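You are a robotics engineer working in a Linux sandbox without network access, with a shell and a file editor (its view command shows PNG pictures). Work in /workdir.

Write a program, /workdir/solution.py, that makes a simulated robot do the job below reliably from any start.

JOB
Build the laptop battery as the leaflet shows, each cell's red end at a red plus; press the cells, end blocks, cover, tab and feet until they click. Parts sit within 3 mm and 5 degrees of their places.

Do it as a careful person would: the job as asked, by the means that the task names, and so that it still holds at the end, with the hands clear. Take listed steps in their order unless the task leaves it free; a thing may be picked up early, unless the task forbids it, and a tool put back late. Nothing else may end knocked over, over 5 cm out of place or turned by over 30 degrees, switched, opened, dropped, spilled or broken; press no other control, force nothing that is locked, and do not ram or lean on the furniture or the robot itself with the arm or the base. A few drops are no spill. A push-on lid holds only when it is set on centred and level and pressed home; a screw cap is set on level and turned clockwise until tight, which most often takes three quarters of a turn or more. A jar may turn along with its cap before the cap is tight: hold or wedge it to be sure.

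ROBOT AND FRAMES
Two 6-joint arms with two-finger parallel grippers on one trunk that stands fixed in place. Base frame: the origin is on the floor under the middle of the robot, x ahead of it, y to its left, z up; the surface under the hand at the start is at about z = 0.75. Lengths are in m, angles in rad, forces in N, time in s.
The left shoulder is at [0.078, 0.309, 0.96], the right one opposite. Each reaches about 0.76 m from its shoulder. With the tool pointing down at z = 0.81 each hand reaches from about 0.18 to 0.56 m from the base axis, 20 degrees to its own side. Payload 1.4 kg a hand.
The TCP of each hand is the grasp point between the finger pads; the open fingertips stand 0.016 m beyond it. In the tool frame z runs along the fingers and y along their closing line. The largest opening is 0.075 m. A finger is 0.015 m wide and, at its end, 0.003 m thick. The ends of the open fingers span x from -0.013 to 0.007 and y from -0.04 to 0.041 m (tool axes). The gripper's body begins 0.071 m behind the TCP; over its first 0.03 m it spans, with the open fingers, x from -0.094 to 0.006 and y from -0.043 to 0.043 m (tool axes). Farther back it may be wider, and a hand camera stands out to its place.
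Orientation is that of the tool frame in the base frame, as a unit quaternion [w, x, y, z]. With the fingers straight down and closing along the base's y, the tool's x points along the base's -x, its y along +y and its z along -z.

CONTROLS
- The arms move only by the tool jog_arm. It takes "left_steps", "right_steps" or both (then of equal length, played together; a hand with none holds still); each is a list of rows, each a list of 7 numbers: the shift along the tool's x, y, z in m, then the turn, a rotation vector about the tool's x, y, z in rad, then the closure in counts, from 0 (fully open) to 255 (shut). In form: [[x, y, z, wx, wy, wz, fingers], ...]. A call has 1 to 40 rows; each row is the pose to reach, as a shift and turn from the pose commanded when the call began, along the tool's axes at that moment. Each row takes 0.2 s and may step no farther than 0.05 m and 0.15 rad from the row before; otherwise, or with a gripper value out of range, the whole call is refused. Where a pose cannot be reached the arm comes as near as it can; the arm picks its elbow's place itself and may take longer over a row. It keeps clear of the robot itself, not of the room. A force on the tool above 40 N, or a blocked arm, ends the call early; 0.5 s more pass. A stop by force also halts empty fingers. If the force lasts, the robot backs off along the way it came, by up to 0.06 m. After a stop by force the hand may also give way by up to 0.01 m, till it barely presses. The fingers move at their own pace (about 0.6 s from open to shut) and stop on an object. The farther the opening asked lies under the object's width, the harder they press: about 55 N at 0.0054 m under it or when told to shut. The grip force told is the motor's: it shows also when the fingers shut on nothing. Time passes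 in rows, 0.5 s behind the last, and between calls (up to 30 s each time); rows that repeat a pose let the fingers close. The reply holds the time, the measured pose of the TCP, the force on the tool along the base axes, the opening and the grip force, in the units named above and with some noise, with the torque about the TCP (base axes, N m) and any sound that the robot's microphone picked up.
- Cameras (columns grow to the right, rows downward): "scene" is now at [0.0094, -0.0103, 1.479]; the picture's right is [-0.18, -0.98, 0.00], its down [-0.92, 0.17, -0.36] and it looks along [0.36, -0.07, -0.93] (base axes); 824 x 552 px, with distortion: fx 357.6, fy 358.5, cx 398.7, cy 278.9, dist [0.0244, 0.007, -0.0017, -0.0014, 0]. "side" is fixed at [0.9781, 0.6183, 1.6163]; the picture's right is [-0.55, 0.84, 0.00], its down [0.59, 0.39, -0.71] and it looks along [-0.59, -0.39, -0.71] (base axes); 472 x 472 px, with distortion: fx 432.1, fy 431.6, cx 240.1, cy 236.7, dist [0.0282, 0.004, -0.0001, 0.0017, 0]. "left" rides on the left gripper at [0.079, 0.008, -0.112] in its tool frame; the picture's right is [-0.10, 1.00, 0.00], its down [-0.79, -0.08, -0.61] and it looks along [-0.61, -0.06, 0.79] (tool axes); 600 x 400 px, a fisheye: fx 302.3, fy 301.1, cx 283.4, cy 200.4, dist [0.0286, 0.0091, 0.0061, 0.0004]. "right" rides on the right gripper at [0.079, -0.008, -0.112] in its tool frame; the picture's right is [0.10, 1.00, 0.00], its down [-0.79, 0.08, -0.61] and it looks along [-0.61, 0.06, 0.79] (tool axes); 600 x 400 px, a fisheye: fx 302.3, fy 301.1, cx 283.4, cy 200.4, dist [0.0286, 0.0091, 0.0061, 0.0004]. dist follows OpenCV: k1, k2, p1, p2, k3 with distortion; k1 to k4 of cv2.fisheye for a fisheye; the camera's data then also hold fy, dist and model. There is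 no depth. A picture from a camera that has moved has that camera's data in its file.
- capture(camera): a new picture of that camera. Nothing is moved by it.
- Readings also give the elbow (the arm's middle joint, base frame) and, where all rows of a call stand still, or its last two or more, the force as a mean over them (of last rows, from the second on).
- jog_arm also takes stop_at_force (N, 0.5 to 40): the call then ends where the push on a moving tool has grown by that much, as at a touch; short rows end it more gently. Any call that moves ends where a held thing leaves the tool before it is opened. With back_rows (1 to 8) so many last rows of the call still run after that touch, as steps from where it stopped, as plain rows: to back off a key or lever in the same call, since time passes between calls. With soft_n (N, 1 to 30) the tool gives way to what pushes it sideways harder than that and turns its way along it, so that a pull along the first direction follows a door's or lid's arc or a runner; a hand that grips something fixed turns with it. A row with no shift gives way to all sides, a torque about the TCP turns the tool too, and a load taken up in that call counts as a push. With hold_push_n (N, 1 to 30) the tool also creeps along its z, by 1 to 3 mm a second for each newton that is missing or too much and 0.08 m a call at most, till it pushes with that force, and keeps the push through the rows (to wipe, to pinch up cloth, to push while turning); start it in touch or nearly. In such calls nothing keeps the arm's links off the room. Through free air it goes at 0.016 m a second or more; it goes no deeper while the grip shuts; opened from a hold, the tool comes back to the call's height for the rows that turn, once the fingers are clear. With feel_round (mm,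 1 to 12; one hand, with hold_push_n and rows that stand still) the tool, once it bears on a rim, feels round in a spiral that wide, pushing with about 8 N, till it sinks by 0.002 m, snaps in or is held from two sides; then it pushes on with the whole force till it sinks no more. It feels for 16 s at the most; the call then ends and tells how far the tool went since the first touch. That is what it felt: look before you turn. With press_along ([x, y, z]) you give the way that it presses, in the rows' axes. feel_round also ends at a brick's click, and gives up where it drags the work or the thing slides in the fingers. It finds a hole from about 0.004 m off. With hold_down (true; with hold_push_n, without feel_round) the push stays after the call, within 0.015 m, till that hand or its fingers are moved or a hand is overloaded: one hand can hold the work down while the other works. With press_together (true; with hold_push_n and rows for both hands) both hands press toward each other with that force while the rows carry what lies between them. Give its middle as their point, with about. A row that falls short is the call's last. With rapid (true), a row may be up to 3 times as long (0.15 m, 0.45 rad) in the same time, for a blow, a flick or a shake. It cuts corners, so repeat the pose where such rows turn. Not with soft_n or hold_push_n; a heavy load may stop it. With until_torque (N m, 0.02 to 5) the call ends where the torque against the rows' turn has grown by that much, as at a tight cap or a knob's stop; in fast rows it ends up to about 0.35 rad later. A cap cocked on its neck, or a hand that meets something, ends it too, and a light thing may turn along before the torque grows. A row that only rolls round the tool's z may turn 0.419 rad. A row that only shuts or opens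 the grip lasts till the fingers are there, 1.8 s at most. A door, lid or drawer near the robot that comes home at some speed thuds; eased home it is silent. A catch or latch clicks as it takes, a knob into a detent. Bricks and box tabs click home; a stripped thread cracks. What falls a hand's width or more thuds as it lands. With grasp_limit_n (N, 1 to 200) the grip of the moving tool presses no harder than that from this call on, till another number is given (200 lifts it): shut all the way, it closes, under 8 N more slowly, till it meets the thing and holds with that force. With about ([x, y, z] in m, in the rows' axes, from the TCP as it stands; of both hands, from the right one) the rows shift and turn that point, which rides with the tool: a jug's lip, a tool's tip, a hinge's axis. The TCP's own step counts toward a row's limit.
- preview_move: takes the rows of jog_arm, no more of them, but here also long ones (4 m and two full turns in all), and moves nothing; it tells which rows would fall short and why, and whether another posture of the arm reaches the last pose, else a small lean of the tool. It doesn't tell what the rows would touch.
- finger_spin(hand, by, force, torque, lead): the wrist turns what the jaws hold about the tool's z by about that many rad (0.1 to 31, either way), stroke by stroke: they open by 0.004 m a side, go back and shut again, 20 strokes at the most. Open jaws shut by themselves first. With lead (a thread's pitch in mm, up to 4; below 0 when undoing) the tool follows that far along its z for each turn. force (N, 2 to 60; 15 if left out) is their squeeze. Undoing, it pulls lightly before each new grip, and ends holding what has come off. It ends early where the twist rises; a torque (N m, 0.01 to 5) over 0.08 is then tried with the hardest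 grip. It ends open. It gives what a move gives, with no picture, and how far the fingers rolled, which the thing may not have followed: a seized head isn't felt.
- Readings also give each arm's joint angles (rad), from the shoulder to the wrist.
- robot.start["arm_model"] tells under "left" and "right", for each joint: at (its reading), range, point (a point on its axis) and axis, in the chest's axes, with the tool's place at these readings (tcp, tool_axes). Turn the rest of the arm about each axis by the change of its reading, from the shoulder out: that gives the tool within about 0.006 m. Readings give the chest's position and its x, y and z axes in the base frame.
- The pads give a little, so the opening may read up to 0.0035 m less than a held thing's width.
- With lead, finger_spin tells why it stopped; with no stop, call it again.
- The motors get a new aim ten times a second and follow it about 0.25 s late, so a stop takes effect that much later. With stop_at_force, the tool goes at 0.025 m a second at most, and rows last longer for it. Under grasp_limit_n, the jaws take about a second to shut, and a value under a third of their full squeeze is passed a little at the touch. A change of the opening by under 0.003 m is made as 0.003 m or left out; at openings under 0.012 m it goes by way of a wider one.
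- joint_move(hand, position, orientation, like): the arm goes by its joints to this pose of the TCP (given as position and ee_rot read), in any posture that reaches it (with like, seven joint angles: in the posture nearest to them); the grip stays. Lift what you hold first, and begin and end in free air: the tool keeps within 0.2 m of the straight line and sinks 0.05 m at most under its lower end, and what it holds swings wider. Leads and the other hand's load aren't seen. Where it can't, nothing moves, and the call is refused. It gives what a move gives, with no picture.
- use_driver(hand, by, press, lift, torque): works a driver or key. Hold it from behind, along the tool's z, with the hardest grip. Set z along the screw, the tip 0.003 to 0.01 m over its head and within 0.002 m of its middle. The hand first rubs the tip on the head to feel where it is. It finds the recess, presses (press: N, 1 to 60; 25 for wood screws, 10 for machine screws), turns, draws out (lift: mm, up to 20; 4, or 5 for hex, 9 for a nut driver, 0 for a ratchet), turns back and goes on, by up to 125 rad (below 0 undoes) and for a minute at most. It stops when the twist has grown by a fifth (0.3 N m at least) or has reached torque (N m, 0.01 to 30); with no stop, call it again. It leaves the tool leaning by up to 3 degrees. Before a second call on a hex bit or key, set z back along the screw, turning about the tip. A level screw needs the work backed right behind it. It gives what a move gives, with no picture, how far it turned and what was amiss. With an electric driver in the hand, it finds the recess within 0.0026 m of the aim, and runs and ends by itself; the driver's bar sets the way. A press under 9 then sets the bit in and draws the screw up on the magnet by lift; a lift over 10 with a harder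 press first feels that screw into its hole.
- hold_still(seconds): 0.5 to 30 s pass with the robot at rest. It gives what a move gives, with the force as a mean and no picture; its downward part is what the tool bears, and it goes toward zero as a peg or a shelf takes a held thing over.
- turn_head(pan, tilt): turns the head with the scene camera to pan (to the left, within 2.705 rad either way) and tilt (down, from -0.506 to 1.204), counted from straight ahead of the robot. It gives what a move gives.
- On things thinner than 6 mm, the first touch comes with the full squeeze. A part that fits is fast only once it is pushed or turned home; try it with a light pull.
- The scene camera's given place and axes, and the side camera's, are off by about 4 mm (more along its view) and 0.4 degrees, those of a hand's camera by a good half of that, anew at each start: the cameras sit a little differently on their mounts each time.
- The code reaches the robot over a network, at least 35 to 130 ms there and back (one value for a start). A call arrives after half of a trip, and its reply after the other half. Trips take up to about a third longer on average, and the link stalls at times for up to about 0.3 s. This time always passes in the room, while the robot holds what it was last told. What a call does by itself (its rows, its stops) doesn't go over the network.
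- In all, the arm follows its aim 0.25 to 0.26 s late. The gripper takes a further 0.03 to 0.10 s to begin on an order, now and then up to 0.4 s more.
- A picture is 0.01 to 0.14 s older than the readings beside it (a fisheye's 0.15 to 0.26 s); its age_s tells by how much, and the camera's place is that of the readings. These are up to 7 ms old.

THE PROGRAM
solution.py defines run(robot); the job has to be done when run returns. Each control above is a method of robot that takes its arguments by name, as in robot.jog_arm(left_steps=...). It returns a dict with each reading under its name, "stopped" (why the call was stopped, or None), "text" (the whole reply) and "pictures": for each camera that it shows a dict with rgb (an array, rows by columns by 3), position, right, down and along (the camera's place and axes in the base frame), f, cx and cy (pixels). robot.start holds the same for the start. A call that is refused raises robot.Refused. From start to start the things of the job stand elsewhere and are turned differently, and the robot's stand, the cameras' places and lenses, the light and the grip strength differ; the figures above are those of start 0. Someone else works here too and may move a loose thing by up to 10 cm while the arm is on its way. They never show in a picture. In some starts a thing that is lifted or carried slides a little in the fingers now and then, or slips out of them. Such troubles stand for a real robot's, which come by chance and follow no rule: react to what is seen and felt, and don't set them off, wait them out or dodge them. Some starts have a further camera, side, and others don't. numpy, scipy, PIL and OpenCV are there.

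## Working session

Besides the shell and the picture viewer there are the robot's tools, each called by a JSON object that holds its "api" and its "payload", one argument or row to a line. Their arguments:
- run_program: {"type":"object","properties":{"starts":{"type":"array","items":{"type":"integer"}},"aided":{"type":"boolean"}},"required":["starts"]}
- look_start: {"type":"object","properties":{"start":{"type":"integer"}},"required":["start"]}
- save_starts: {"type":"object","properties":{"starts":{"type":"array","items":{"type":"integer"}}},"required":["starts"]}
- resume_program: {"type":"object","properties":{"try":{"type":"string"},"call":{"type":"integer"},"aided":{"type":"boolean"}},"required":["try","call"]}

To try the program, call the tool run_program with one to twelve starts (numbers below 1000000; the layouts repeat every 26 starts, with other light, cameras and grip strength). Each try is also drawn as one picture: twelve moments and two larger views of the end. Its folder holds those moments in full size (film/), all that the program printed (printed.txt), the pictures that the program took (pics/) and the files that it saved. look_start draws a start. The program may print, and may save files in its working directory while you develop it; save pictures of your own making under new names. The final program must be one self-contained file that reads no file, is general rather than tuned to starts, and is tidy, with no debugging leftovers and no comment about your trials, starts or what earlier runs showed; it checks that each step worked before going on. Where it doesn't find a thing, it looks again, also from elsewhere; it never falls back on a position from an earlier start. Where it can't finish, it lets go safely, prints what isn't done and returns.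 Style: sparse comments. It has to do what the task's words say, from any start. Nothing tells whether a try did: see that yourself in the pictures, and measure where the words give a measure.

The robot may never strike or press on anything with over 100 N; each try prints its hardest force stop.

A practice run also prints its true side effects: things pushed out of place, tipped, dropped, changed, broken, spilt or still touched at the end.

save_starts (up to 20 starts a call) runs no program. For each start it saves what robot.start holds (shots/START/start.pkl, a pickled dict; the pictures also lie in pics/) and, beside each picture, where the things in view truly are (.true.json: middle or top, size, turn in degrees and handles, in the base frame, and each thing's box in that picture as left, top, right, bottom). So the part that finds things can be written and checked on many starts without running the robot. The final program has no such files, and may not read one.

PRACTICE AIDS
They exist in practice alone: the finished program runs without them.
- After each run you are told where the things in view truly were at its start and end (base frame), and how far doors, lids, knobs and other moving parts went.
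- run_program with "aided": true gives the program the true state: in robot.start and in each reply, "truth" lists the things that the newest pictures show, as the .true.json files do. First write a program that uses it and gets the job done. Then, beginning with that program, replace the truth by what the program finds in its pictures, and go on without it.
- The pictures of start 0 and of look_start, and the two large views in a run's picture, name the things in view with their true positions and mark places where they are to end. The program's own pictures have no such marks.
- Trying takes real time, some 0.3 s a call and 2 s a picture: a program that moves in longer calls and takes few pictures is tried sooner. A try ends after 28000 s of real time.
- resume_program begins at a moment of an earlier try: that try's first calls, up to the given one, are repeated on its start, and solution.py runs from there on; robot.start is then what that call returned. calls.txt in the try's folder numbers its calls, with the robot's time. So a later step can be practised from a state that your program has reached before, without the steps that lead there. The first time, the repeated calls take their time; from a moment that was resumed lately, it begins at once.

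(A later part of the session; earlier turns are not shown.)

{"api": "run_program", "payload": {
  "starts": [212,213,214,215,216,217,218,219,220,221,222,223]
}}

```text
start 212: the program ran to its end; ended at 968 s after 502 calls; force stops 0; side effects: none; picture: runs/056_start212/film.png
truly, at the start (base frame, m): red protection board middle [0.629, -0.16, 0.769], turned -89.0 degrees; yellow thermal cutout middle [0.578, -0.222, 0.769], turned -21.0 degrees; green round cell middle [0.396, 0.284, 0.769], turned -76.0 degrees; green round cell middle [0.418, 0.19, 0.769], turned 104.0 degrees; green round cell middle [0.452, 0.297, 0.769], turned 104.0 degrees; green round cell middle [0.475, 0.204, 0.769], turned -76.0 degrees; green round cell middle [0.54, 0.33, 0.769], turned -109.0 degrees; green round cell middle [0.531, 0.217, 0.769], turned -76.0 degrees; blue contact block middle [0.411, -0.064, 0.762], turned -104.0 degrees; white charge gauge middle [0.476, -0.178, 0.767], turned 107.0 degrees; black battery cover middle [0.461, 0.013, 0.768], turned -76.0 degrees; orange release tab middle [0.559, -0.338, 0.755], turned -18.0 degrees; grey battery foot middle [0.651, -0.004, 0.758], turned -80.0 degrees; grey battery foot middle [0.686, -0.316, 0.755], turned -133.0 degrees; battery mat board middle [0.517, 0.027, 0.758], turned -76.0 degrees; grey battery shell middle [0.556, 0.036, 0.768], turned -76.0 degrees
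truly, at the end (base frame, m): red protection board middle [0.549, 0.066, 0.772], turned -77.0 degrees; yellow thermal cutout middle [0.573, -0.029, 0.772], turned -77.0 degrees; green round cell middle [0.573, 0.041, 0.772], turned -77.0 degrees; green round cell middle [0.556, -0.034, 0.772], turned -77.0 degrees; green round cell middle [0.539, 0.033, 0.772], turned -77.0 degrees; green round cell middle [0.589, -0.026, 0.772], turned -76.0 degrees; green round cell middle [0.523, 0.1, 0.772], turned -76.0 degrees; green round cell middle [0.557, 0.108, 0.772], turned -77.0 degrees; blue contact block middle [0.583, -0.076, 0.773], turned -77.0 degrees; white charge gauge middle [0.529, 0.149, 0.773], turned 103.0 degrees; black battery cover middle [0.556, 0.037, 0.779], turned -77.0 degrees; orange release tab middle [0.569, 0.04, 0.79], turned -77.0 degrees; grey battery foot middle [0.575, -0.043, 0.79], turned -77.0 degrees; grey battery foot middle [0.537, 0.117, 0.79], turned -76.0 degrees; battery leaflet middle [0.419, 0.605, 0.883], turned -56.0 degrees; top key middle [0.589, 0.413, 0.774], slid to -0.0 (shut 0.0, open 0.002)
truly, parts that move: home key slides from 0 (shut) to 2 (open) mm: -0 at the start, -0 to -0 on the way, -0 at the end; top key slides from 0 (shut) to 2 (open) mm: -0 at the start, -0 to -0 on the way, -0 at the end; brk key slides from 0 (shut) to 2 (open) mm: -0 at the start, -0 to -0 on the way, -0 at the end; f five key slides from 0 (shut) to 2 (open) mm: -0 at the start, -0 to -0 on the way, -0 at the end; f four key slides from 0 (shut) to 2 (open) mm: -0 at the start, -0 to -0 on the way, -0 at the end; louder button slides from 0 (shut) to 1 (open) mm: -0 at the start, -0 to -0 on the way, -0 at the end; quieter button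 slides from 0 (shut) to 1 (open) mm: -0 at the start, -0 to -0 on the way, -0 at the end; f two key slides from 0 (shut) to 2 (open) mm: -0 at the start, -0 to -0 on the way, -0 at the end
The battery is built.

start 213: the program ran to its end; ended at 955 s after 485 calls; force stops 1, the hardest at 40 N; side effects: none; picture: runs/056_start213/film.png
truly, at the start (base frame, m): red protection board middle [0.478, -0.289, 0.769], turned -88.0 degrees; yellow thermal cutout middle [0.284, -0.038, 0.754], turned 44.0 degrees; green round cell middle [0.349, 0.224, 0.769], turned -90.0 degrees; green round cell middle [0.349, 0.128, 0.769], turned 90.0 degrees; green round cell middle [0.407, 0.224, 0.769], turned 90.0 degrees; green round cell middle [0.407, 0.128, 0.769], turned -90.0 degrees; green round cell middle [0.465, 0.224, 0.769], turned -90.0 degrees; green round cell middle [0.465, 0.128, 0.769], turned -90.0 degrees; blue contact block middle [0.301, -0.382, 0.765], turned 163.0 degrees; white charge gauge middle [0.405, -0.394, 0.757], turned -80.0 degrees; black battery cover middle [0.349, -0.054, 0.768], turned -90.0 degrees; orange release tab middle [0.336, -0.262, 0.765], turned -91.0 degrees; grey battery foot middle [0.502, -0.413, 0.755], turned 66.0 degrees; grey battery foot middle [0.289, -0.201, 0.755], turned 178.0 degrees; battery mat board middle [0.407, -0.054, 0.758], turned -90.0 degrees; grey battery shell middle [0.447, -0.054, 0.768], turned -90.0 degrees
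truly, at the end (base frame, m): red protection board middle [0.447, -0.024, 0.772], turned 90.0 degrees; yellow thermal cutout middle [0.446, -0.122, 0.772], turned -90.0 degrees; green round cell middle [0.464, -0.123, 0.772], turned -91.0 degrees; green round cell middle [0.429, -0.123, 0.772], turned -90.0 degrees; green round cell middle [0.429, -0.054, 0.772], turned -90.0 degrees; green round cell middle [0.464, 0.015, 0.772], turned -90.0 degrees; green round cell middle [0.429, 0.015, 0.772], turned -90.0 degrees; green round cell middle [0.464, -0.054, 0.772], turned -90.0 degrees; blue contact block middle [0.446, -0.169, 0.773], turned -90.0 degrees; white charge gauge middle [0.447, 0.062, 0.773], turned 90.0 degrees; black battery cover middle [0.446, -0.054, 0.779], turned -90.0 degrees; orange release tab middle [0.459, -0.054, 0.79], turned -90.0 degrees; grey battery foot middle [0.447, 0.028, 0.79], turned 90.0 degrees; grey battery foot middle [0.446, -0.136, 0.79], turned -92.0 degrees; battery leaflet middle [0.447, 0.532, 0.883], turned -70.0 degrees; top key middle [0.567, 0.304, 0.774], slid to -0.0 (shut 0.0, open 0.002)
truly, parts that move: top key slides from 0 (shut) to 2 (open) mm: -0 at the start, -0 to -0 on the way, -0 at the end; pgup key slides from 0 (shut) to 2 (open) mm: -0 at the start, -0 to -0 on the way, -0 at the end; f five key slides from 0 (shut) to 2 (open) mm: -0 at the start, -0 to -0 on the way, -0 at the end; f four key slides from 0 (shut) to 2 (open) mm: -0 at the start, -0 to -0 on the way, -0 at the end; louder button slides from 0 (shut) to 1 (open) mm: -0 at the start, -0 to -0 on the way, -0 at the end; quieter button slides from 0 (shut) to 1 (open) mm: -0 at the start, -0 to -0 on the way, -0 at the end; fan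 wheel turns from 0 (shut) to 360 (open) degrees: -0 at the start, -0 to -0 on the way, -0 at the end; front right heat sink screw turns from 0 (shut) to 2320 (open) degrees: 0 at the start, 0 to 0 on the way, 0 at the end
Trouble: the right foot does not go in
The battery is built.

start 214: the program ran to its end; ended at 937 s after 485 calls; force stops 0; side effects: none; picture: runs/056_start214/film.png
truly, at the start (base frame, m): red protection board middle [0.65, -0.256, 0.769], turned -64.0 degrees; yellow thermal cutout middle [0.512, -0.189, 0.769], turned -125.0 degrees; green round cell middle [0.449, 0.261, 0.769], turned -85.0 degrees; green round cell middle [0.429, 0.151, 0.77], turned 24.0 degrees; green round cell middle [0.507, 0.266, 0.769], turned 95.0 degrees; green round cell middle [0.515, 0.171, 0.769], turned -85.0 degrees; green round cell middle [0.607, 0.339, 0.766], turned 159.0 degrees; green round cell middle [0.573, 0.176, 0.769], turned -85.0 degrees; blue contact block middle [0.469, -0.241, 0.767], turned -5.0 degrees; white charge gauge middle [0.492, -0.348, 0.763], turned -170.0 degrees; black battery cover middle [0.473, -0.016, 0.768], turned -85.0 degrees; orange release tab middle [0.452, -0.365, 0.755], turned 81.0 degrees; grey battery foot middle [0.588, -0.24, 0.765], turned -97.0 degrees; grey battery foot middle [0.458, -0.293, 0.765], turned -83.0 degrees; battery leaflet middle [0.52, 0.576, 0.883], turned -65.0 degrees; top key middle [0.659, 0.36, 0.774], slid to -0.0 (shut 0.0, open 0.002)
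truly, at the end (base frame, m): red protection board middle [0.569, 0.022, 0.772], turned 95.0 degrees; yellow thermal cutout middle [0.578, -0.075, 0.772], turned -85.0 degrees; green round cell middle [0.589, -0.006, 0.772], turned -85.0 degrees; green round cell middle [0.548, 0.06, 0.772], turned -85.0 degrees; green round cell middle [0.554, -0.009, 0.772], turned -85.0 degrees; green round cell middle [0.595, -0.074, 0.772], turned -85.0 degrees; green round cell middle [0.56, -0.077, 0.772], turned -86.0 degrees; green round cell middle [0.583, 0.063, 0.772], turned -85.0 degrees; blue contact block middle [0.582, -0.122, 0.773], turned -85.0 degrees; white charge gauge middle [0.562, 0.108, 0.773], turned 95.0 degrees; black battery cover middle [0.572, -0.007, 0.779], turned -85.0 degrees; orange release tab middle [0.585, -0.006, 0.79], turned 94.0 degrees; grey battery foot middle [0.578, -0.089, 0.79], turned -86.0 degrees; grey battery foot middle [0.565, 0.075, 0.79], turned -86.0 degrees; battery leaflet middle [0.52, 0.576, 0.883], turned -65.0 degrees
truly, parts that move: top key slides from 0 (shut) to 2 (open) mm: -0 at the start, -0 to -0 on the way, -0 at the end; brk key slides from 0 (shut) to 2 (open) mm: -0 at the start, -0 to -0 on the way, -0 at the end; power button slides from 0 (shut) to 1 (open) mm: -0 at the start, -0 to -0 on the way, -0 at the end; f five key slides from 0 (shut) to 2 (open) mm: -0 at the start, -0 to -0 on the way, -0 at the end; louder button slides from 0 (shut) to 1 (open) mm: -0 at the start, -0 to -0 on the way, -0 at the end; quieter button slides from 0 (shut) to 1 (open) mm: -0 at the start, -0 to -0 on the way, -0 at the end; fan wheel turns from 0 (shut) to 360 (open) degrees: -0 at the start, -0 to -0 on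 the way, -0 at the end; front right heat sink screw turns from 0 (shut) to 2320 (open) degrees: 0 at the start, 0 to 0 on the way, 0 at the end
Trouble: something is in the way of the left hand
The battery is built.

start 215: the program ran to its end; ended at 801 s after 433 calls; force stops 1, the hardest at 40 N; side effects: none; picture: runs/056_start215/film.png
truly, at the start (base frame, m): red protection board middle [0.419, -0.426, 0.759], turned 10.0 degrees; yellow thermal cutout middle [0.493, -0.105, 0.765], turned -157.0 degrees; green round cell middle [0.345, 0.212, 0.769], turned -95.0 degrees; green round cell middle [0.337, 0.116, 0.769], turned 85.0 degrees; green round cell middle [0.403, 0.207, 0.769], turned 85.0 degrees; green round cell middle [0.395, 0.112, 0.769], turned -95.0 degrees; green round cell middle [0.495, 0.187, 0.769], turned 81.0 degrees; green round cell middle [0.453, 0.107, 0.769], turned -95.0 degrees; blue contact block middle [0.292, -0.406, 0.757], turned 22.0 degrees; white charge gauge middle [0.252, -0.192, 0.757], turned -13.0 degrees; black battery cover middle [0.322, -0.065, 0.768], turned -95.0 degrees; orange release tab middle [0.275, -0.274, 0.765], turned -66.0 degrees; grey battery foot middle [0.266, -0.347, 0.765], turned 95.0 degrees; grey battery foot middle [0.494, -0.158, 0.755], turned 12.0 degrees; battery mat board middle [0.38, -0.07, 0.758], turned -95.0 degrees; grey battery shell middle [0.42, -0.073, 0.768], turned -95.0 degrees
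truly, at the end (base frame, m): red protection board middle [0.422, -0.043, 0.772], turned 85.0 degrees; yellow thermal cutout middle [0.414, -0.14, 0.772], turned -95.0 degrees; green round cell middle [0.437, -0.074, 0.772], turned -95.0 degrees; green round cell middle [0.431, -0.143, 0.772], turned -95.0 degrees; green round cell middle [0.397, -0.14, 0.772], turned -95.0 degrees; green round cell middle [0.443, -0.006, 0.772], turned -94.0 degrees; green round cell middle [0.402, -0.071, 0.772], turned -95.0 degrees; green round cell middle [0.408, -0.003, 0.772], turned -95.0 degrees; blue contact block middle [0.41, -0.188, 0.773], turned 85.0 degrees; white charge gauge middle [0.429, 0.042, 0.773], turned -94.0 degrees; black battery cover middle [0.42, -0.073, 0.779], turned -95.0 degrees; orange release tab middle [0.433, -0.074, 0.79], turned -95.0 degrees; grey battery foot middle [0.427, 0.009, 0.79], turned -95.0 degrees; grey battery foot middle [0.412, -0.155, 0.79], turned 85.0 degrees; battery leaflet middle [0.468, 0.51, 0.883], turned -75.0 degrees; copper heat sink middle [0.566, -0.319, 0.766], turned -97.0 degrees
truly, parts that move: top key slides from 0 (shut) to 2 (open) mm: -0 at the start, -0 to -0 on the way, -0 at the end; power button slides from 0 (shut) to 1 (open) mm: -0 at the start, -0 to -0 on the way, -0 at the end; f five key slides from 0 (shut) to 2 (open) mm: -0 at the start, -0 to -0 on the way, -0 at the end; louder button slides from 0 (shut) to 1 (open) mm: -0 at the start, -0 to -0 on the way, -0 at the end; quieter button slides from 0 (shut) to 1 (open) mm: -0 at the start, -0 to -0 on the way, -0 at the end; f two key slides from 0 (shut) to 2 (open) mm: -0 at the start, -0 to -0 on the way, -0 at the end; f one key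 slides from 0 (shut) to 2 (open) mm: -0 at the start, -0 to -0 on the way, -0 at the end; fan wheel turns from 0 (shut) to 360 (open) degrees: -0 at the start, -0 to -0 on the way, -0 at the end
Trouble: the right arm stopped short: stopped in row 1 (right hand): the force on the tool passed its limit at 40 N (the readings are from after the stop); the commanded pose is now the measured one
The battery is built.

start 216: the program ran to its end; ended at 890 s after 465 calls; force stops 0; side effects: none; picture: runs/056_start216/film.png
truly, at the start (base frame, m): red protection board middle [0.556, -0.22, 0.769], turned -114.0 degrees; yellow thermal cutout middle [0.369, -0.302, 0.759], turned 151.0 degrees; green round cell middle [0.404, 0.321, 0.769], turned 105.0 degrees; green round cell middle [0.436, 0.227, 0.769], turned 86.0 degrees; green round cell middle [0.5, 0.319, 0.769], turned 86.0 degrees; green round cell middle [0.493, 0.223, 0.769], turned -94.0 degrees; green round cell middle [0.615, 0.317, 0.759], turned 84.0 degrees; green round cell middle [0.551, 0.219, 0.769], turned -94.0 degrees; blue contact block middle [0.363, -0.259, 0.767], turned 170.0 degrees; white charge gauge middle [0.487, -0.337, 0.757], turned 37.0 degrees; black battery cover middle [0.423, 0.046, 0.768], turned -94.0 degrees; orange release tab middle [0.345, 0.034, 0.755], turned 92.0 degrees; grey battery foot middle [0.351, -0.18, 0.762], turned 70.0 degrees; grey battery foot middle [0.478, -0.184, 0.765], turned 109.0 degrees; battery leaflet middle [0.56, 0.623, 0.883], turned -74.0 degrees; top key middle [0.664, 0.388, 0.774], slid to -0.0 (shut 0.0, open 0.002)
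truly, at the end (base frame, m): red protection board middle [0.523, 0.069, 0.772], turned -94.0 degrees; yellow thermal cutout middle [0.516, -0.028, 0.772], turned 86.0 degrees; green round cell middle [0.503, 0.04, 0.772], turned -94.0 degrees; green round cell middle [0.508, 0.109, 0.772], turned -94.0 degrees; green round cell middle [0.533, -0.031, 0.772], turned -93.0 degrees; green round cell middle [0.538, 0.038, 0.772], turned -94.0 degrees; green round cell middle [0.499, -0.029, 0.772], turned -94.0 degrees; green round cell middle [0.543, 0.107, 0.772], turned -94.0 degrees; blue contact block middle [0.513, -0.076, 0.773], turned 85.0 degrees; white charge gauge middle [0.528, 0.154, 0.773], turned -94.0 degrees; black battery cover middle [0.521, 0.039, 0.779], turned -94.0 degrees; orange release tab middle [0.534, 0.038, 0.79], turned 86.0 degrees; grey battery foot middle [0.526, 0.121, 0.79], turned 86.0 degrees; grey battery foot middle [0.515, -0.043, 0.79], turned 85.0 degrees; battery leaflet middle [0.56, 0.623, 0.883], turned -74.0 degrees
truly, parts that move: top key slides from 0 (shut) to 2 (open) mm: -0 at the start, -0 to -0 on the way, -0 at the end; f four key slides from 0 (shut) to 2 (open) mm: -0 at the start, -0 to -0 on the way, -0 at the end; power button slides from 0 (shut) to 1 (open) mm: -0 at the start, -0 to -0 on the way, -0 at the end; louder button slides from 0 (shut) to 1 (open) mm: -0 at the start, -0 to -0 on the way, -0 at the end; quieter button slides from 0 (shut) to 1 (open) mm: -0 at the start, -0 to -0 on the way, -0 at the end; fan wheel turns from 0 (shut) to 360 (open) degrees: -0 at the start, -0 to -0 on the way, -0 at the end; f one key slides from 0 (shut) to 2 (open) mm: -0 at the start, -0 to -0 on the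 way, -0 at the end; f two key slides from 0 (shut) to 2 (open) mm: -0 at the start, -0 to -0 on the way, -0 at the end
Trouble: the left arm stopped short: stopped in row 4 (left hand): the held thing left the tool; the commanded pose is now the measured one
The battery is built.

start 217: the program ran to its end; ended at 1048 s after 523 calls; force stops 0; side effects: none; picture: runs/056_start217/film.png
truly, at the start (base frame, m): red protection board middle [0.377, -0.221, 0.759], turned -84.0 degrees; yellow thermal cutout middle [0.476, -0.419, 0.754], turned 168.0 degrees; green round cell middle [0.45, 0.195, 0.769], turned -90.0 degrees; green round cell middle [0.449, 0.099, 0.769], turned 90.0 degrees; green round cell middle [0.508, 0.194, 0.769], turned 90.0 degrees; green round cell middle [0.507, 0.098, 0.769], turned -90.0 degrees; green round cell middle [0.566, 0.194, 0.769], turned -90.0 degrees; green round cell middle [0.583, 0.152, 0.769], turned 4.0 degrees; blue contact block middle [0.496, -0.318, 0.767], turned -12.0 degrees; white charge gauge middle [0.499, -0.465, 0.757], turned -88.0 degrees; black battery cover middle [0.448, -0.083, 0.768], turned -90.0 degrees; orange release tab middle [0.393, -0.363, 0.762], turned 135.0 degrees; grey battery foot middle [0.624, -0.359, 0.755], turned 3.0 degrees; grey battery foot middle [0.617, -0.177, 0.762], turned -99.0 degrees; battery leaflet middle [0.55, 0.501, 0.883], turned -70.0 degrees; battery mat board middle [0.506, -0.084, 0.758], turned -90.0 degrees
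truly, at the end (base frame, m): red protection board middle [0.546, -0.054, 0.772], turned 89.0 degrees; yellow thermal cutout middle [0.545, -0.152, 0.772], turned -91.0 degrees; green round cell middle [0.563, -0.084, 0.772], turned -92.0 degrees; green round cell middle [0.562, -0.153, 0.772], turned -92.0 degrees; green round cell middle [0.528, -0.153, 0.772], turned -91.0 degrees; green round cell middle [0.563, -0.015, 0.772], turned -91.0 degrees; green round cell middle [0.528, -0.084, 0.772], turned -91.0 degrees; green round cell middle [0.529, -0.015, 0.772], turned -90.0 degrees; blue contact block middle [0.545, -0.2, 0.773], turned -90.0 degrees; white charge gauge middle [0.547, 0.031, 0.773], turned -90.0 degrees; black battery cover middle [0.546, -0.084, 0.779], turned -91.0 degrees; orange release tab middle [0.559, -0.084, 0.79], turned 89.0 degrees; grey battery foot middle [0.546, -0.002, 0.79], turned 90.0 degrees; grey battery foot middle [0.545, -0.166, 0.79], turned -92.0 degrees; battery leaflet middle [0.55, 0.501, 0.883], turned -70.0 degrees
truly, parts that move: top key slides from 0 (shut) to 2 (open) mm: -0 at the start, -0 to -0 on the way, -0 at the end; f five key slides from 0 (shut) to 2 (open) mm: -0 at the start, -0 to -0 on the way, -0 at the end; f four key slides from 0 (shut) to 2 (open) mm: -0 at the start, -0 to -0 on the way, -0 at the end; louder button slides from 0 (shut) to 1 (open) mm: -0 at the start, -0 to -0 on the way, -0 at the end; quieter button slides from 0 (shut) to 1 (open) mm: -0 at the start, -0 to -0 on the way, -0 at the end; fan wheel turns from 0 (shut) to 360 (open) degrees: -0 at the start, -0 to -0 on the way, -0 at the end; f one key slides from 0 (shut) to 2 (open) mm: -0 at the start, -0 to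 -0 on the way, -0 at the end; f two key slides from 0 (shut) to 2 (open) mm: -0 at the start, -0 to -0 on the way, -0 at the end
Trouble: the cell is not under the fingers
Trouble: the right arm stopped short: stopped in row 4 (right hand): the held thing left the tool; the commanded pose is now the measured one
The battery is built.

start 218: the program ran to its end; ended at 864 s after 470 calls; force stops 1, the hardest at 40 N; side effects: none; picture: runs/056_start218/film.png
truly, at the start (base frame, m): red protection board middle [0.358, -0.353, 0.759], turned -30.0 degrees; yellow thermal cutout middle [0.308, -0.054, 0.759], turned 115.0 degrees; green round cell middle [0.36, 0.277, 0.769], turned -87.0 degrees; green round cell middle [0.366, 0.182, 0.769], turned 93.0 degrees; green round cell middle [0.418, 0.28, 0.769], turned 93.0 degrees; green round cell middle [0.423, 0.184, 0.769], turned -87.0 degrees; green round cell middle [0.504, 0.301, 0.77], turned -130.0 degrees; green round cell middle [0.481, 0.187, 0.769], turned -87.0 degrees; blue contact block middle [0.464, -0.348, 0.757], turned -108.0 degrees; white charge gauge middle [0.487, -0.25, 0.767], turned 135.0 degrees; black battery cover middle [0.374, 0.0, 0.768], turned -87.0 degrees; orange release tab middle [0.304, 0.007, 0.755], turned 105.0 degrees; grey battery foot middle [0.563, -0.139, 0.755], turned 103.0 degrees; grey battery foot middle [0.49, -0.161, 0.765], turned -72.0 degrees; battery leaflet middle [0.443, 0.589, 0.883], turned -67.0 degrees; battery mat board middle [0.432, 0.003, 0.758], turned -87.0 degrees
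truly, at the end (base frame, m): red protection board middle [0.471, 0.035, 0.772], turned 93.0 degrees; yellow thermal cutout middle [0.475, -0.063, 0.772], turned 93.0 degrees; green round cell middle [0.489, 0.006, 0.772], turned -87.0 degrees; green round cell middle [0.458, -0.065, 0.772], turned -88.0 degrees; green round cell middle [0.455, 0.004, 0.772], turned -87.0 degrees; green round cell middle [0.492, -0.063, 0.772], turned -87.0 degrees; green round cell middle [0.451, 0.073, 0.772], turned -88.0 degrees; green round cell middle [0.486, 0.075, 0.772], turned -87.0 degrees; blue contact block middle [0.477, -0.11, 0.773], turned -88.0 degrees; white charge gauge middle [0.466, 0.12, 0.773], turned 92.0 degrees; black battery cover middle [0.472, 0.005, 0.779], turned -87.0 degrees; orange release tab middle [0.485, 0.006, 0.79], turned 94.0 degrees; grey battery foot middle [0.476, -0.077, 0.79], turned 93.0 degrees; grey battery foot middle [0.468, 0.087, 0.79], turned -88.0 degrees; battery leaflet middle [0.443, 0.589, 0.883], turned -67.0 degrees; top key middle [0.574, 0.368, 0.774], slid to -0.0 (shut 0.0, open 0.002)
truly, parts that move: top key slides from 0 (shut) to 2 (open) mm: -0 at the start, -0 to -0 on the way, -0 at the end; ins key slides from 0 (shut) to 2 (open) mm: -0 at the start, -0 to -0 on the way, -0 at the end; louder button slides from 0 (shut) to 1 (open) mm: -0 at the start, -0 to -0 on the way, -0 at the end; quieter button slides from 0 (shut) to 1 (open) mm: -0 at the start, -0 to -0 on the way, -0 at the end; fan wheel turns from 0 (shut) to 360 (open) degrees: -0 at the start, -0 to -0 on the way, -0 at the end; f one key slides from 0 (shut) to 2 (open) mm: -0 at the start, -0 to -0 on the way, -0 at the end; f two key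 slides from 0 (shut) to 2 (open) mm: -0 at the start, -0 to -0 on the way, -0 at the end; prt key slides from 0 (shut) to 2 (open) mm: -0 at the start, -0 to -0 on the way, -0 at the end
Trouble: the gauge does not go in
The battery is built.

start 219: the program ran to its end; ended at 943 s after 480 calls; force stops 0; side effects: none; picture: runs/056_start219/film.png
truly, at the start (base frame, m): red protection board middle [0.515, -0.38, 0.759], turned -37.0 degrees; yellow thermal cutout middle [0.385, -0.248, 0.759], turned -41.0 degrees; green round cell middle [0.463, 0.278, 0.769], turned -91.0 degrees; green round cell middle [0.461, 0.182, 0.769], turned 89.0 degrees; green round cell middle [0.521, 0.277, 0.769], turned 89.0 degrees; green round cell middle [0.519, 0.181, 0.769], turned -91.0 degrees; green round cell middle [0.616, 0.273, 0.769], turned -75.0 degrees; green round cell middle [0.577, 0.18, 0.769], turned -91.0 degrees; blue contact block middle [0.616, -0.058, 0.767], turned -165.0 degrees; white charge gauge middle [0.495, -0.263, 0.767], turned 25.0 degrees; black battery cover middle [0.458, 0.0, 0.768], turned -91.0 degrees; orange release tab middle [0.412, -0.372, 0.755], turned -21.0 degrees; grey battery foot middle [0.379, -0.315, 0.755], turned 164.0 degrees; grey battery foot middle [0.384, -0.155, 0.755], turned 130.0 degrees; battery leaflet middle [0.571, 0.595, 0.883], turned -73.0 degrees; battery mat board middle [0.516, -0.001, 0.758], turned -91.0 degrees
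truly, at the end (base frame, m): red protection board middle [0.557, 0.029, 0.772], turned 89.0 degrees; yellow thermal cutout middle [0.555, -0.069, 0.772], turned -91.0 degrees; green round cell middle [0.572, -0.07, 0.772], turned -90.0 degrees; green round cell middle [0.538, -0.07, 0.772], turned -91.0 degrees; green round cell middle [0.539, -0.001, 0.772], turned -91.0 degrees; green round cell middle [0.575, 0.068, 0.772], turned -92.0 degrees; green round cell middle [0.573, -0.001, 0.772], turned -92.0 degrees; green round cell middle [0.54, 0.068, 0.772], turned -92.0 degrees; blue contact block middle [0.554, -0.116, 0.773], turned -91.0 degrees; white charge gauge middle [0.558, 0.115, 0.773], turned -92.0 degrees; black battery cover middle [0.556, -0.001, 0.779], turned -91.0 degrees; orange release tab middle [0.569, -0.001, 0.79], turned -92.0 degrees; grey battery foot middle [0.554, -0.083, 0.79], turned 89.0 degrees; grey battery foot middle [0.558, 0.081, 0.79], turned 90.0 degrees; battery leaflet middle [0.571, 0.595, 0.883], turned -73.0 degrees
truly, parts that move: f five key slides from 0 (shut) to 2 (open) mm: -0 at the start, -0 to -0 on the way, -0 at the end; louder button slides from 0 (shut) to 1 (open) mm: -0 at the start, -0 to -0 on the way, -0 at the end; quieter button slides from 0 (shut) to 1 (open) mm: -0 at the start, -0 to -0 on the way, -0 at the end; fan wheel turns from 0 (shut) to 360 (open) degrees: -0 at the start, -0 to -0 on the way, -0 at the end; f two key slides from 0 (shut) to 2 (open) mm: -0 at the start, -0 to -0 on the way, -0 at the end; f one key slides from 0 (shut) to 2 (open) mm: -0 at the start, -0 to -0 on the way, -0 at the end; f four key slides from 0 (shut) to 2 (open) mm: -0 at the start, -0 to -0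 on the way, -0 at the end; f three key slides from 0 (shut) to 2 (open) mm: -0 at the start, -0 to -0 on the way, -0 at the end
Trouble: the left arm stopped short: stopped in row 5 (left hand): the held thing left the tool; the commanded pose is now the measured one
Trouble: the cell is not under the fingers
The battery is built.

start 220: the program ran to its end; ended at 791 s after 412 calls; force stops 0; side effects: none; picture: runs/056_start220/film.png
truly, at the start (base frame, m): red protection board middle [0.562, -0.261, 0.769], turned 104.0 degrees; yellow thermal cutout middle [0.582, -0.015, 0.759], turned -47.0 degrees; green round cell middle [0.345, 0.31, 0.769], turned -80.0 degrees; green round cell middle [0.332, 0.205, 0.77], turned 13.0 degrees; green round cell middle [0.403, 0.32, 0.769], turned 100.0 degrees; green round cell middle [0.419, 0.225, 0.769], turned -80.0 degrees; green round cell middle [0.481, 0.329, 0.769], turned -70.0 degrees; green round cell middle [0.476, 0.235, 0.769], turned -80.0 degrees; blue contact block middle [0.491, -0.153, 0.767], turned 154.0 degrees; white charge gauge middle [0.41, -0.339, 0.757], turned -170.0 degrees; black battery cover middle [0.387, 0.024, 0.768], turned 113.0 degrees; orange release tab middle [0.362, -0.159, 0.755], turned -150.0 degrees; grey battery foot middle [0.457, -0.345, 0.755], turned 149.0 degrees; grey battery foot middle [0.531, -0.324, 0.755], turned 54.0 degrees; battery mat board middle [0.45, 0.046, 0.758], turned -80.0 degrees; grey battery shell middle [0.489, 0.052, 0.768], turned -80.0 degrees
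truly, at the end (base frame, m): red protection board middle [0.484, 0.082, 0.772], turned -81.0 degrees; yellow thermal cutout middle [0.501, -0.015, 0.772], turned -80.0 degrees; green round cell middle [0.46, 0.118, 0.772], turned -81.0 degrees; green round cell middle [0.472, 0.05, 0.772], turned -80.0 degrees; green round cell middle [0.484, -0.018, 0.772], turned -80.0 degrees; green round cell middle [0.494, 0.124, 0.772], turned -80.0 degrees; green round cell middle [0.506, 0.056, 0.772], turned -81.0 degrees; green round cell middle [0.518, -0.012, 0.772], turned -81.0 degrees; blue contact block middle [0.509, -0.061, 0.773], turned -80.0 degrees; white charge gauge middle [0.469, 0.167, 0.773], turned -80.0 degrees; black battery cover middle [0.489, 0.053, 0.779], turned -80.0 degrees; orange release tab middle [0.502, 0.055, 0.79], turned -80.0 degrees; grey battery foot middle [0.475, 0.134, 0.79], turned 98.0 degrees; grey battery foot middle [0.503, -0.028, 0.79], turned 98.0 degrees; battery leaflet middle [0.39, 0.629, 0.883], turned -60.0 degrees; top key middle [0.546, 0.426, 0.774], slid to -0.0 (shut 0.0, open 0.002)
truly, parts that move: top key slides from 0 (shut) to 2 (open) mm: -0 at the start, -0 to -0 on the way, -0 at the end; power button slides from 0 (shut) to 1 (open) mm: -0 at the start, -0 to -0 on the way, -0 at the end; scr key slides from 0 (shut) to 2 (open) mm: -0 at the start, -0 to -0 on the way, -0 at the end; louder button slides from 0 (shut) to 1 (open) mm: -0 at the start, -0 to -0 on the way, -0 at the end; quieter button slides from 0 (shut) to 1 (open) mm: -0 at the start, -0 to -0 on the way, -0 at the end; fan wheel turns from 0 (shut) to 360 (open) degrees: -0 at the start, -0 to -0 on the way, -0 at the end; f two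 key slides from 0 (shut) to 2 (open) mm: -0 at the start, -0 to -0 on the way, -0 at the end; f one key slides from 0 (shut) to 2 (open) mm: -0 at the start, -0 to -0 on the way, -0 at the end
The battery is built.

start 221: the program ran to its end; ended at 876 s after 449 calls; force stops 0; side effects: none; picture: runs/056_start221/film.png
truly, at the start (base frame, m): red protection board middle [0.441, -0.541, 0.759], turned -13.0 degrees; yellow thermal cutout middle [0.291, -0.457, 0.759], turned -31.0 degrees; green round cell middle [0.493, 0.079, 0.769], turned -103.0 degrees; green round cell middle [0.471, -0.014, 0.769], turned 76.0 degrees; green round cell middle [0.518, 0.074, 0.769], turned -91.0 degrees; green round cell middle [0.527, -0.028, 0.769], turned -104.0 degrees; green round cell middle [0.658, 0.121, 0.759], turned 145.0 degrees; green round cell middle [0.583, -0.041, 0.769], turned -104.0 degrees; blue contact block middle [0.423, -0.577, 0.757], turned 122.0 degrees; white charge gauge middle [0.493, -0.519, 0.767], turned -6.0 degrees; black battery cover middle [0.387, -0.265, 0.768], turned 63.0 degrees; orange release tab middle [0.351, -0.468, 0.765], turned 170.0 degrees; grey battery foot middle [0.307, -0.544, 0.755], turned -17.0 degrees; grey battery foot middle [0.57, -0.275, 0.765], turned 3.0 degrees; battery leaflet middle [0.66, 0.36, 0.883], turned -83.0 degrees
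truly, at the end (base frame, m): red protection board middle [0.53, -0.186, 0.772], turned 76.0 degrees; yellow thermal cutout middle [0.506, -0.281, 0.772], turned -104.0 degrees; green round cell middle [0.505, -0.21, 0.772], turned -104.0 degrees; green round cell middle [0.523, -0.286, 0.772], turned -104.0 degrees; green round cell middle [0.522, -0.143, 0.772], turned -103.0 degrees; green round cell middle [0.555, -0.151, 0.772], turned -103.0 degrees; green round cell middle [0.489, -0.277, 0.772], turned -104.0 degrees; green round cell middle [0.539, -0.219, 0.772], turned -104.0 degrees; blue contact block middle [0.495, -0.327, 0.773], turned 76.0 degrees; white charge gauge middle [0.55, -0.102, 0.773], turned 76.0 degrees; black battery cover middle [0.522, -0.214, 0.779], turned -104.0 degrees; orange release tab middle [0.535, -0.218, 0.79], turned -103.0 degrees; grey battery foot middle [0.542, -0.135, 0.79], turned 77.0 degrees; grey battery foot middle [0.503, -0.294, 0.79], turned 75.0 degrees; battery mat board middle [0.484, -0.205, 0.758], turned -104.0 degrees; grey battery shell middle [0.522, -0.214, 0.768], turned -104.0 degrees
truly, parts that move: f five key slides from 0 (shut) to 2 (open) mm: -0 at the start, -0 to -0 on the way, -0 at the end; f three key slides from 0 (shut) to 2 (open) mm: -0 at the start, -0 to -0 on the way, -0 at the end; f six key slides from 0 (shut) to 2 (open) mm: -0 at the start, -0 to -0 on the way, -0 at the end; f four key slides from 0 (shut) to 2 (open) mm: -0 at the start, -0 to -0 on the way, -0 at the end; louder button slides from 0 (shut) to 1 (open) mm: -0 at the start, -0 to -0 on the way, -0 at the end; quieter button slides from 0 (shut) to 1 (open) mm: -0 at the start, -0 to -0 on the way, -0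 at the end; fan wheel turns from 0 (shut) to 360 (open) degrees: -0 at the start, -0 to -0 on the way, -0 at the end; f one key slides from 0 (shut) to 2 (open) mm: -0 at the start, -0 to -0 on the way, -0 at the end
The battery is built.

start 222: the program ran to its end; ended at 916 s after 478 calls; force stops 0; side effects: none; picture: runs/056_start222/film.png
truly, at the start (base frame, m): red protection board middle [0.297, -0.252, 0.759], turned 84.0 degrees; yellow thermal cutout middle [0.298, -0.091, 0.759], turned -59.0 degrees; green round cell middle [0.323, 0.259, 0.769], turned 60.0 degrees; green round cell middle [0.365, 0.184, 0.769], turned 89.0 degrees; green round cell middle [0.396, 0.279, 0.771], turned 44.0 degrees; green round cell middle [0.423, 0.182, 0.769], turned -91.0 degrees; green round cell middle [0.483, 0.277, 0.769], turned -91.0 degrees; green round cell middle [0.481, 0.181, 0.769], turned -91.0 degrees; blue contact block middle [0.377, -0.342, 0.76], turned -70.0 degrees; white charge gauge middle [0.536, -0.135, 0.76], turned -2.0 degrees; black battery cover middle [0.36, 0.002, 0.768], turned -91.0 degrees; orange release tab middle [0.298, -0.377, 0.755], turned -72.0 degrees; grey battery foot middle [0.445, -0.201, 0.765], turned 154.0 degrees; grey battery foot middle [0.396, -0.178, 0.765], turned -134.0 degrees; battery leaflet middle [0.472, 0.585, 0.883], turned -71.0 degrees; battery mat board middle [0.418, 0.001, 0.758], turned -91.0 degrees
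truly, at the end (base frame, m): red protection board middle [0.459, 0.03, 0.772], turned 89.0 degrees; yellow thermal cutout middle [0.456, -0.068, 0.772], turned -91.0 degrees; green round cell middle [0.442, 0.069, 0.772], turned -91.0 degrees; green round cell middle [0.439, -0.069, 0.772], turned -91.0 degrees; green round cell middle [0.441, 0.0, 0.772], turned -92.0 degrees; green round cell middle [0.475, 0.0, 0.772], turned -91.0 degrees; green round cell middle [0.474, -0.069, 0.772], turned -92.0 degrees; green round cell middle [0.477, 0.068, 0.772], turned -92.0 degrees; blue contact block middle [0.455, -0.116, 0.773], turned 90.0 degrees; white charge gauge middle [0.461, 0.115, 0.773], turned -92.0 degrees; black battery cover middle [0.458, 0.0, 0.779], turned -92.0 degrees; orange release tab middle [0.471, 0.0, 0.79], turned 90.0 degrees; grey battery foot middle [0.456, -0.082, 0.79], turned -91.0 degrees; grey battery foot middle [0.46, 0.082, 0.79], turned -91.0 degrees; battery leaflet middle [0.472, 0.585, 0.883], turned -71.0 degrees; top key middle [0.586, 0.355, 0.774], slid to -0.0 (shut 0.0, open 0.002)
truly, parts that move: top key slides from 0 (shut) to 2 (open) mm: -0 at the start, -0 to -0 on the way, -0 at the end; prt key slides from 0 (shut) to 2 (open) mm: -0 at the start, -0 to -0 on the way, -0 at the end; f five key slides from 0 (shut) to 2 (open) mm: -0 at the start, -0 to -0 on the way, -0 at the end; f four key slides from 0 (shut) to 2 (open) mm: -0 at the start, -0 to -0 on the way, -0 at the end; louder button slides from 0 (shut) to 1 (open) mm: -0 at the start, -0 to -0 on the way, -0 at the end; quieter button slides from 0 (shut) to 1 (open) mm: -0 at the start, -0 to -0 on the way, -0 at the end; front left heat sink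 screw turns from 0 (shut) to 2320 (open) degrees: 0 at the start, 0 to 0 on the way, 0 at the end; front right heat sink screw turns from 0 (shut) to 2320 (open) degrees: 0 at the start, 0 to 0 on the way, 0 at the end
The battery is built.

start 223: the program ran to its end; ended at 1205 s after 608 calls; force stops 0; side effects: none; picture: runs/056_start223/film.png
truly, at the start (base frame, m): red protection board middle [0.584, -0.136, 0.769], turned 100.0 degrees; yellow thermal cutout middle [0.615, 0.06, 0.754], turned -73.0 degrees; green round cell middle [0.368, 0.359, 0.769], turned -77.0 degrees; green round cell middle [0.39, 0.266, 0.769], turned 103.0 degrees; green round cell middle [0.424, 0.372, 0.769], turned 103.0 degrees; green round cell middle [0.446, 0.279, 0.769], turned -77.0 degrees; green round cell middle [0.481, 0.386, 0.769], turned -77.0 degrees; green round cell middle [0.503, 0.292, 0.769], turned -77.0 degrees; blue contact block middle [0.495, -0.189, 0.767], turned -71.0 degrees; white charge gauge middle [0.554, -0.251, 0.757], turned 169.0 degrees; black battery cover middle [0.431, 0.089, 0.768], turned -77.0 degrees; orange release tab middle [0.447, -0.151, 0.765], turned -78.0 degrees; grey battery foot middle [0.457, -0.225, 0.765], turned 103.0 degrees; grey battery foot middle [0.385, -0.026, 0.755], turned -83.0 degrees; battery mat board middle [0.488, 0.102, 0.758], turned -77.0 degrees; grey battery shell middle [0.527, 0.111, 0.768], turned -77.0 degrees
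truly, at the end (base frame, m): red protection board middle [0.521, 0.14, 0.772], turned -77.0 degrees; yellow thermal cutout middle [0.543, 0.045, 0.772], turned -77.0 degrees; green round cell middle [0.56, 0.048, 0.772], turned -78.0 degrees; green round cell middle [0.526, 0.04, 0.772], turned -77.0 degrees; green round cell middle [0.51, 0.107, 0.772], turned -77.0 degrees; green round cell middle [0.528, 0.182, 0.772], turned -77.0 degrees; green round cell middle [0.495, 0.174, 0.772], turned -77.0 degrees; green round cell middle [0.544, 0.115, 0.772], turned -77.0 degrees; blue contact block middle [0.553, -0.002, 0.773], turned -77.0 degrees; white charge gauge middle [0.501, 0.223, 0.773], turned 102.0 degrees; black battery cover middle [0.527, 0.111, 0.779], turned -77.0 degrees; orange release tab middle [0.54, 0.114, 0.79], turned -78.0 degrees; grey battery foot middle [0.546, 0.031, 0.79], turned 102.0 degrees; grey battery foot middle [0.509, 0.191, 0.79], turned -77.0 degrees; battery leaflet middle [0.394, 0.681, 0.883], turned -57.0 degrees; top key middle [0.562, 0.487, 0.774], slid to -0.0 (shut 0.0, open 0.002)
truly, parts that move: top key slides from 0 (shut) to 2 (open) mm: -0 at the start, -0 to -0 on the way, -0 at the end; num key slides from 0 (shut) to 2 (open) mm: -0 at the start, -0 to -0 on the way, -0 at the end; f five key slides from 0 (shut) to 2 (open) mm: -0 at the start, -0 to -0 on the way, -0 at the end; louder button slides from 0 (shut) to 1 (open) mm: -0 at the start, -0 to -0 on the way, -0 at the end; quieter button slides from 0 (shut) to 1 (open) mm: -0 at the start, -0 to -0 on the way, -0 at the end; fan wheel turns from 0 (shut) to 360 (open) degrees: -0 at the start, -0 to -0 on the way, -0 at the end; f one key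 slides from 0 (shut) to 2 (open) mm: -0 at the start, -0 to -0 on the way, -0 at the end; f three key slides from 0 (shut) to 2 (open) mm: -0 at the start, -0 to -0 on the way, -0 at the end
Trouble: the grasp of the board failed
Trouble: the grasp of the cutout failed
Trouble: the grasp of the cutout failed
Trouble: the grasp of the cutout failed
The battery is built.
```

{"api": "run_program", "payload": {
  "starts": [224,225,226,227,228,229,230,231,232,233,234,235]
}}

```text
start 224: the program ran to its end; ended at 923 s after 483 calls; force stops 0; side effects: none; picture: runs/057_start224/film.png
truly, at the start (base frame, m): red protection board middle [0.336, -0.251, 0.769], turned 55.0 degrees; yellow thermal cutout middle [0.446, -0.278, 0.765], turned 131.0 degrees; green round cell middle [0.334, 0.232, 0.769], turned -15.0 degrees; green round cell middle [0.355, 0.142, 0.769], turned 78.0 degrees; green round cell middle [0.398, 0.227, 0.769], turned -86.0 degrees; green round cell middle [0.44, 0.137, 0.769], turned 95.0 degrees; green round cell middle [0.489, 0.213, 0.769], turned -102.0 degrees; green round cell middle [0.505, 0.126, 0.769], turned 106.0 degrees; blue contact block middle [0.449, -0.19, 0.767], turned 143.0 degrees; white charge gauge middle [0.277, -0.237, 0.767], turned -111.0 degrees; black battery cover middle [0.318, -0.036, 0.768], turned -102.0 degrees; orange release tab middle [0.193, -0.388, 0.755], turned -77.0 degrees; grey battery foot middle [0.46, -0.25, 0.758], turned 130.0 degrees; grey battery foot middle [0.258, -0.384, 0.755], turned -107.0 degrees; grey battery shell middle [0.414, -0.056, 0.768], turned -102.0 degrees; battery mat board middle [0.375, -0.048, 0.758], turned -102.0 degrees
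truly, at the end (base frame, m): red protection board middle [0.42, -0.027, 0.772], turned 78.0 degrees; yellow thermal cutout middle [0.399, -0.122, 0.772], turned -102.0 degrees; green round cell middle [0.445, 0.008, 0.772], turned -103.0 degrees; green round cell middle [0.411, 0.015, 0.772], turned -102.0 degrees; green round cell middle [0.431, -0.059, 0.772], turned -102.0 degrees; green round cell middle [0.397, -0.052, 0.772], turned -102.0 degrees; green round cell middle [0.417, -0.127, 0.772], turned -102.0 degrees; green round cell middle [0.383, -0.12, 0.772], turned -102.0 degrees; blue contact block middle [0.39, -0.169, 0.773], turned -102.0 degrees; white charge gauge middle [0.437, 0.057, 0.773], turned -102.0 degrees; black battery cover middle [0.414, -0.056, 0.779], turned -102.0 degrees; orange release tab middle [0.426, -0.059, 0.79], turned -102.0 degrees; grey battery foot middle [0.397, -0.136, 0.79], turned 78.0 degrees; grey battery foot middle [0.431, 0.024, 0.79], turned -101.0 degrees; battery leaflet middle [0.533, 0.517, 0.883], turned -82.0 degrees; copper heat sink middle [0.529, -0.318, 0.766], turned -104.0 degrees
truly, parts that move: power button slides from 0 (shut) to 1 (open) mm: -0 at the start, -0 to -0 on the way, -0 at the end; f five key slides from 0 (shut) to 2 (open) mm: -0 at the start, -0 to -0 on the way, -0 at the end; louder button slides from 0 (shut) to 1 (open) mm: -0 at the start, -0 to -0 on the way, -0 at the end; quieter button slides from 0 (shut) to 1 (open) mm: -0 at the start, -0 to -0 on the way, -0 at the end; fan wheel turns from 0 (shut) to 360 (open) degrees: -0 at the start, -0 to -0 on the way, -0 at the end; f one key slides from 0 (shut) to 2 (open) mm: -0 at the start, -0 to -0 on the way,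 -0 at the end; f two key slides from 0 (shut) to 2 (open) mm: -0 at the start, -0 to -0 on the way, -0 at the end; front left heat sink screw turns from 0 (shut) to 2320 (open) degrees: 0 at the start, 0 to 0 on the way, 0 at the end
The battery is built.

start 225: the program ran to its end; ended at 804 s after 432 calls; force stops 1, the hardest at 40 N; side effects: none; picture: runs/057_start225/film.png
truly, at the start (base frame, m): red protection board middle [0.486, -0.247, 0.769], turned 15.0 degrees; yellow thermal cutout middle [0.532, -0.038, 0.769], turned -142.0 degrees; green round cell middle [0.362, 0.286, 0.769], turned -87.0 degrees; green round cell middle [0.367, 0.191, 0.769], turned 93.0 degrees; green round cell middle [0.42, 0.289, 0.769], turned 93.0 degrees; green round cell middle [0.424, 0.193, 0.769], turned -87.0 degrees; green round cell middle [0.504, 0.295, 0.769], turned 108.0 degrees; green round cell middle [0.482, 0.196, 0.769], turned -87.0 degrees; blue contact block middle [0.369, -0.219, 0.767], turned 28.0 degrees; white charge gauge middle [0.561, -0.157, 0.762], turned 13.0 degrees; black battery cover middle [0.376, 0.009, 0.768], turned -87.0 degrees; orange release tab middle [0.352, -0.343, 0.755], turned -24.0 degrees; grey battery foot middle [0.471, -0.347, 0.755], turned 53.0 degrees; grey battery foot middle [0.421, -0.35, 0.755], turned -91.0 degrees; battery mat board middle [0.434, 0.012, 0.758], turned -87.0 degrees; grey battery shell middle [0.474, 0.014, 0.768], turned -87.0 degrees
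truly, at the end (base frame, m): red protection board middle [0.473, 0.044, 0.772], turned 93.0 degrees; yellow thermal cutout middle [0.478, -0.054, 0.772], turned -87.0 degrees; green round cell middle [0.495, -0.054, 0.772], turned -88.0 degrees; green round cell middle [0.46, -0.055, 0.772], turned -88.0 degrees; green round cell middle [0.453, 0.083, 0.772], turned -87.0 degrees; green round cell middle [0.488, 0.084, 0.772], turned -88.0 degrees; green round cell middle [0.457, 0.014, 0.772], turned -87.0 degrees; green round cell middle [0.491, 0.015, 0.772], turned -88.0 degrees; blue contact block middle [0.479, -0.101, 0.773], turned 92.0 degrees; white charge gauge middle [0.468, 0.13, 0.773], turned 92.0 degrees; black battery cover middle [0.474, 0.014, 0.779], turned -87.0 degrees; orange release tab middle [0.487, 0.015, 0.79], turned -88.0 degrees; grey battery foot middle [0.47, 0.096, 0.79], turned 92.0 degrees; grey battery foot middle [0.478, -0.068, 0.79], turned -89.0 degrees; battery leaflet middle [0.445, 0.598, 0.883], turned -67.0 degrees; top key middle [0.575, 0.377, 0.774], slid to -0.0 (shut 0.0, open 0.002)
truly, parts that move: top key slides from 0 (shut) to 2 (open) mm: -0 at the start, -0 to -0 on the way, -0 at the end; prt key slides from 0 (shut) to 2 (open) mm: -0 at the start, -0 to -0 on the way, -0 at the end; f five key slides from 0 (shut) to 2 (open) mm: -0 at the start, -0 to -0 on the way, -0 at the end; louder button slides from 0 (shut) to 1 (open) mm: -0 at the start, -0 to -0 on the way, -0 at the end; quieter button slides from 0 (shut) to 1 (open) mm: -0 at the start, -0 to -0 on the way, -0 at the end; front left heat sink screw turns from 0 (shut) to 2320 (open) degrees: 0 at the start, 0 to 0 on the way, 0 at the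 end; front right heat sink screw turns from 0 (shut) to 2320 (open) degrees: 0 at the start, 0 to 0 on the way, 0 at the end; f one key slides from 0 (shut) to 2 (open) mm: -0 at the start, -0 to -0 on the way, -0 at the end
Trouble: the left arm stopped short: stopped in row 4 (left hand): the held thing left the tool; the commanded pose is now the measured one
The battery is built.

start 226: the program ran to its end; ended at 853 s after 447 calls; force stops 0; side effects: none; picture: runs/057_start226/film.png
truly, at the start (base frame, m): red protection board middle [0.596, -0.349, 0.759], turned -6.0 degrees; yellow thermal cutout middle [0.476, -0.369, 0.759], turned 43.0 degrees; green round cell middle [0.433, 0.283, 0.771], turned -172.0 degrees; green round cell middle [0.451, 0.169, 0.769], turned 96.0 degrees; green round cell middle [0.499, 0.27, 0.769], turned 96.0 degrees; green round cell middle [0.509, 0.175, 0.769], turned -84.0 degrees; green round cell middle [0.556, 0.306, 0.77], turned 131.0 degrees; green round cell middle [0.56, 0.236, 0.769], turned 5.0 degrees; blue contact block middle [0.636, -0.129, 0.767], turned -177.0 degrees; white charge gauge middle [0.529, -0.205, 0.767], turned 100.0 degrees; black battery cover middle [0.469, -0.012, 0.768], turned -84.0 degrees; orange release tab middle [0.534, -0.288, 0.765], turned 152.0 degrees; grey battery foot middle [0.588, -0.259, 0.765], turned 26.0 degrees; grey battery foot middle [0.412, -0.182, 0.755], turned -175.0 degrees; battery leaflet middle [0.509, 0.58, 0.883], turned -64.0 degrees; top key middle [0.65, 0.366, 0.774], slid to -0.0 (shut 0.0, open 0.002)
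truly, at the end (base frame, m): red protection board middle [0.564, 0.027, 0.772], turned 96.0 degrees; yellow thermal cutout middle [0.574, -0.07, 0.772], turned 96.0 degrees; green round cell middle [0.585, -0.001, 0.772], turned -85.0 degrees; green round cell middle [0.551, -0.004, 0.772], turned -85.0 degrees; green round cell middle [0.544, 0.065, 0.772], turned -84.0 degrees; green round cell middle [0.578, 0.068, 0.772], turned -85.0 degrees; green round cell middle [0.557, -0.073, 0.772], turned -86.0 degrees; green round cell middle [0.592, -0.069, 0.772], turned -85.0 degrees; blue contact block middle [0.579, -0.117, 0.773], turned 96.0 degrees; white charge gauge middle [0.556, 0.113, 0.773], turned 96.0 degrees; black battery cover middle [0.568, -0.002, 0.779], turned -84.0 degrees; orange release tab middle [0.581, -0.001, 0.79], turned 95.0 degrees; grey battery foot middle [0.576, -0.084, 0.79], turned 95.0 degrees; grey battery foot middle [0.56, 0.079, 0.79], turned -84.0 degrees; battery leaflet middle [0.509, 0.58, 0.883], turned -64.0 degrees
truly, parts that move: top key slides from 0 (shut) to 2 (open) mm: -0 at the start, -0 to -0 on the way, -0 at the end; brk key slides from 0 (shut) to 2 (open) mm: -0 at the start, -0 to -0 on the way, -0 at the end; f five key slides from 0 (shut) to 2 (open) mm: -0 at the start, -0 to -0 on the way, -0 at the end; f four key slides from 0 (shut) to 2 (open) mm: -0 at the start, -0 to -0 on the way, -0 at the end; louder button slides from 0 (shut) to 1 (open) mm: -0 at the start, -0 to -0 on the way, -0 at the end; quieter button slides from 0 (shut) to 1 (open) mm: -0 at the start, -0 to -0 on the way, -0 at the end; f two key slides from 0 (shut) to 2 (open) mm: -0 at the start, -0 to -0 on the way,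 -0 at the end; f one key slides from 0 (shut) to 2 (open) mm: -0 at the start, -0 to -0 on the way, -0 at the end
The battery is built.

start 227: the program ran to its end; ended at 1097 s after 585 calls; force stops 0; side effects: none; picture: runs/057_start227/film.png
truly, at the start (base frame, m): red protection board middle [0.429, -0.423, 0.768], turned -89.0 degrees; yellow thermal cutout middle [0.511, -0.279, 0.769], turned -169.0 degrees; green round cell middle [0.53, 0.163, 0.771], turned 61.0 degrees; green round cell middle [0.52, 0.082, 0.769], turned 84.0 degrees; green round cell middle [0.588, 0.171, 0.769], turned 84.0 degrees; green round cell middle [0.578, 0.076, 0.769], turned -96.0 degrees; green round cell middle [0.638, 0.181, 0.771], turned -133.0 degrees; green round cell middle [0.636, 0.07, 0.769], turned -96.0 degrees; blue contact block middle [0.587, -0.445, 0.757], turned -110.0 degrees; white charge gauge middle [0.484, -0.442, 0.757], turned -119.0 degrees; black battery cover middle [0.502, -0.1, 0.768], turned -96.0 degrees; orange release tab middle [0.42, -0.188, 0.755], turned -128.0 degrees; grey battery foot middle [0.531, -0.386, 0.765], turned 109.0 degrees; grey battery foot middle [0.661, -0.207, 0.763], turned 126.0 degrees; battery leaflet middle [0.657, 0.47, 0.883], turned -76.0 degrees; battery mat board middle [0.56, -0.105, 0.758], turned -96.0 degrees
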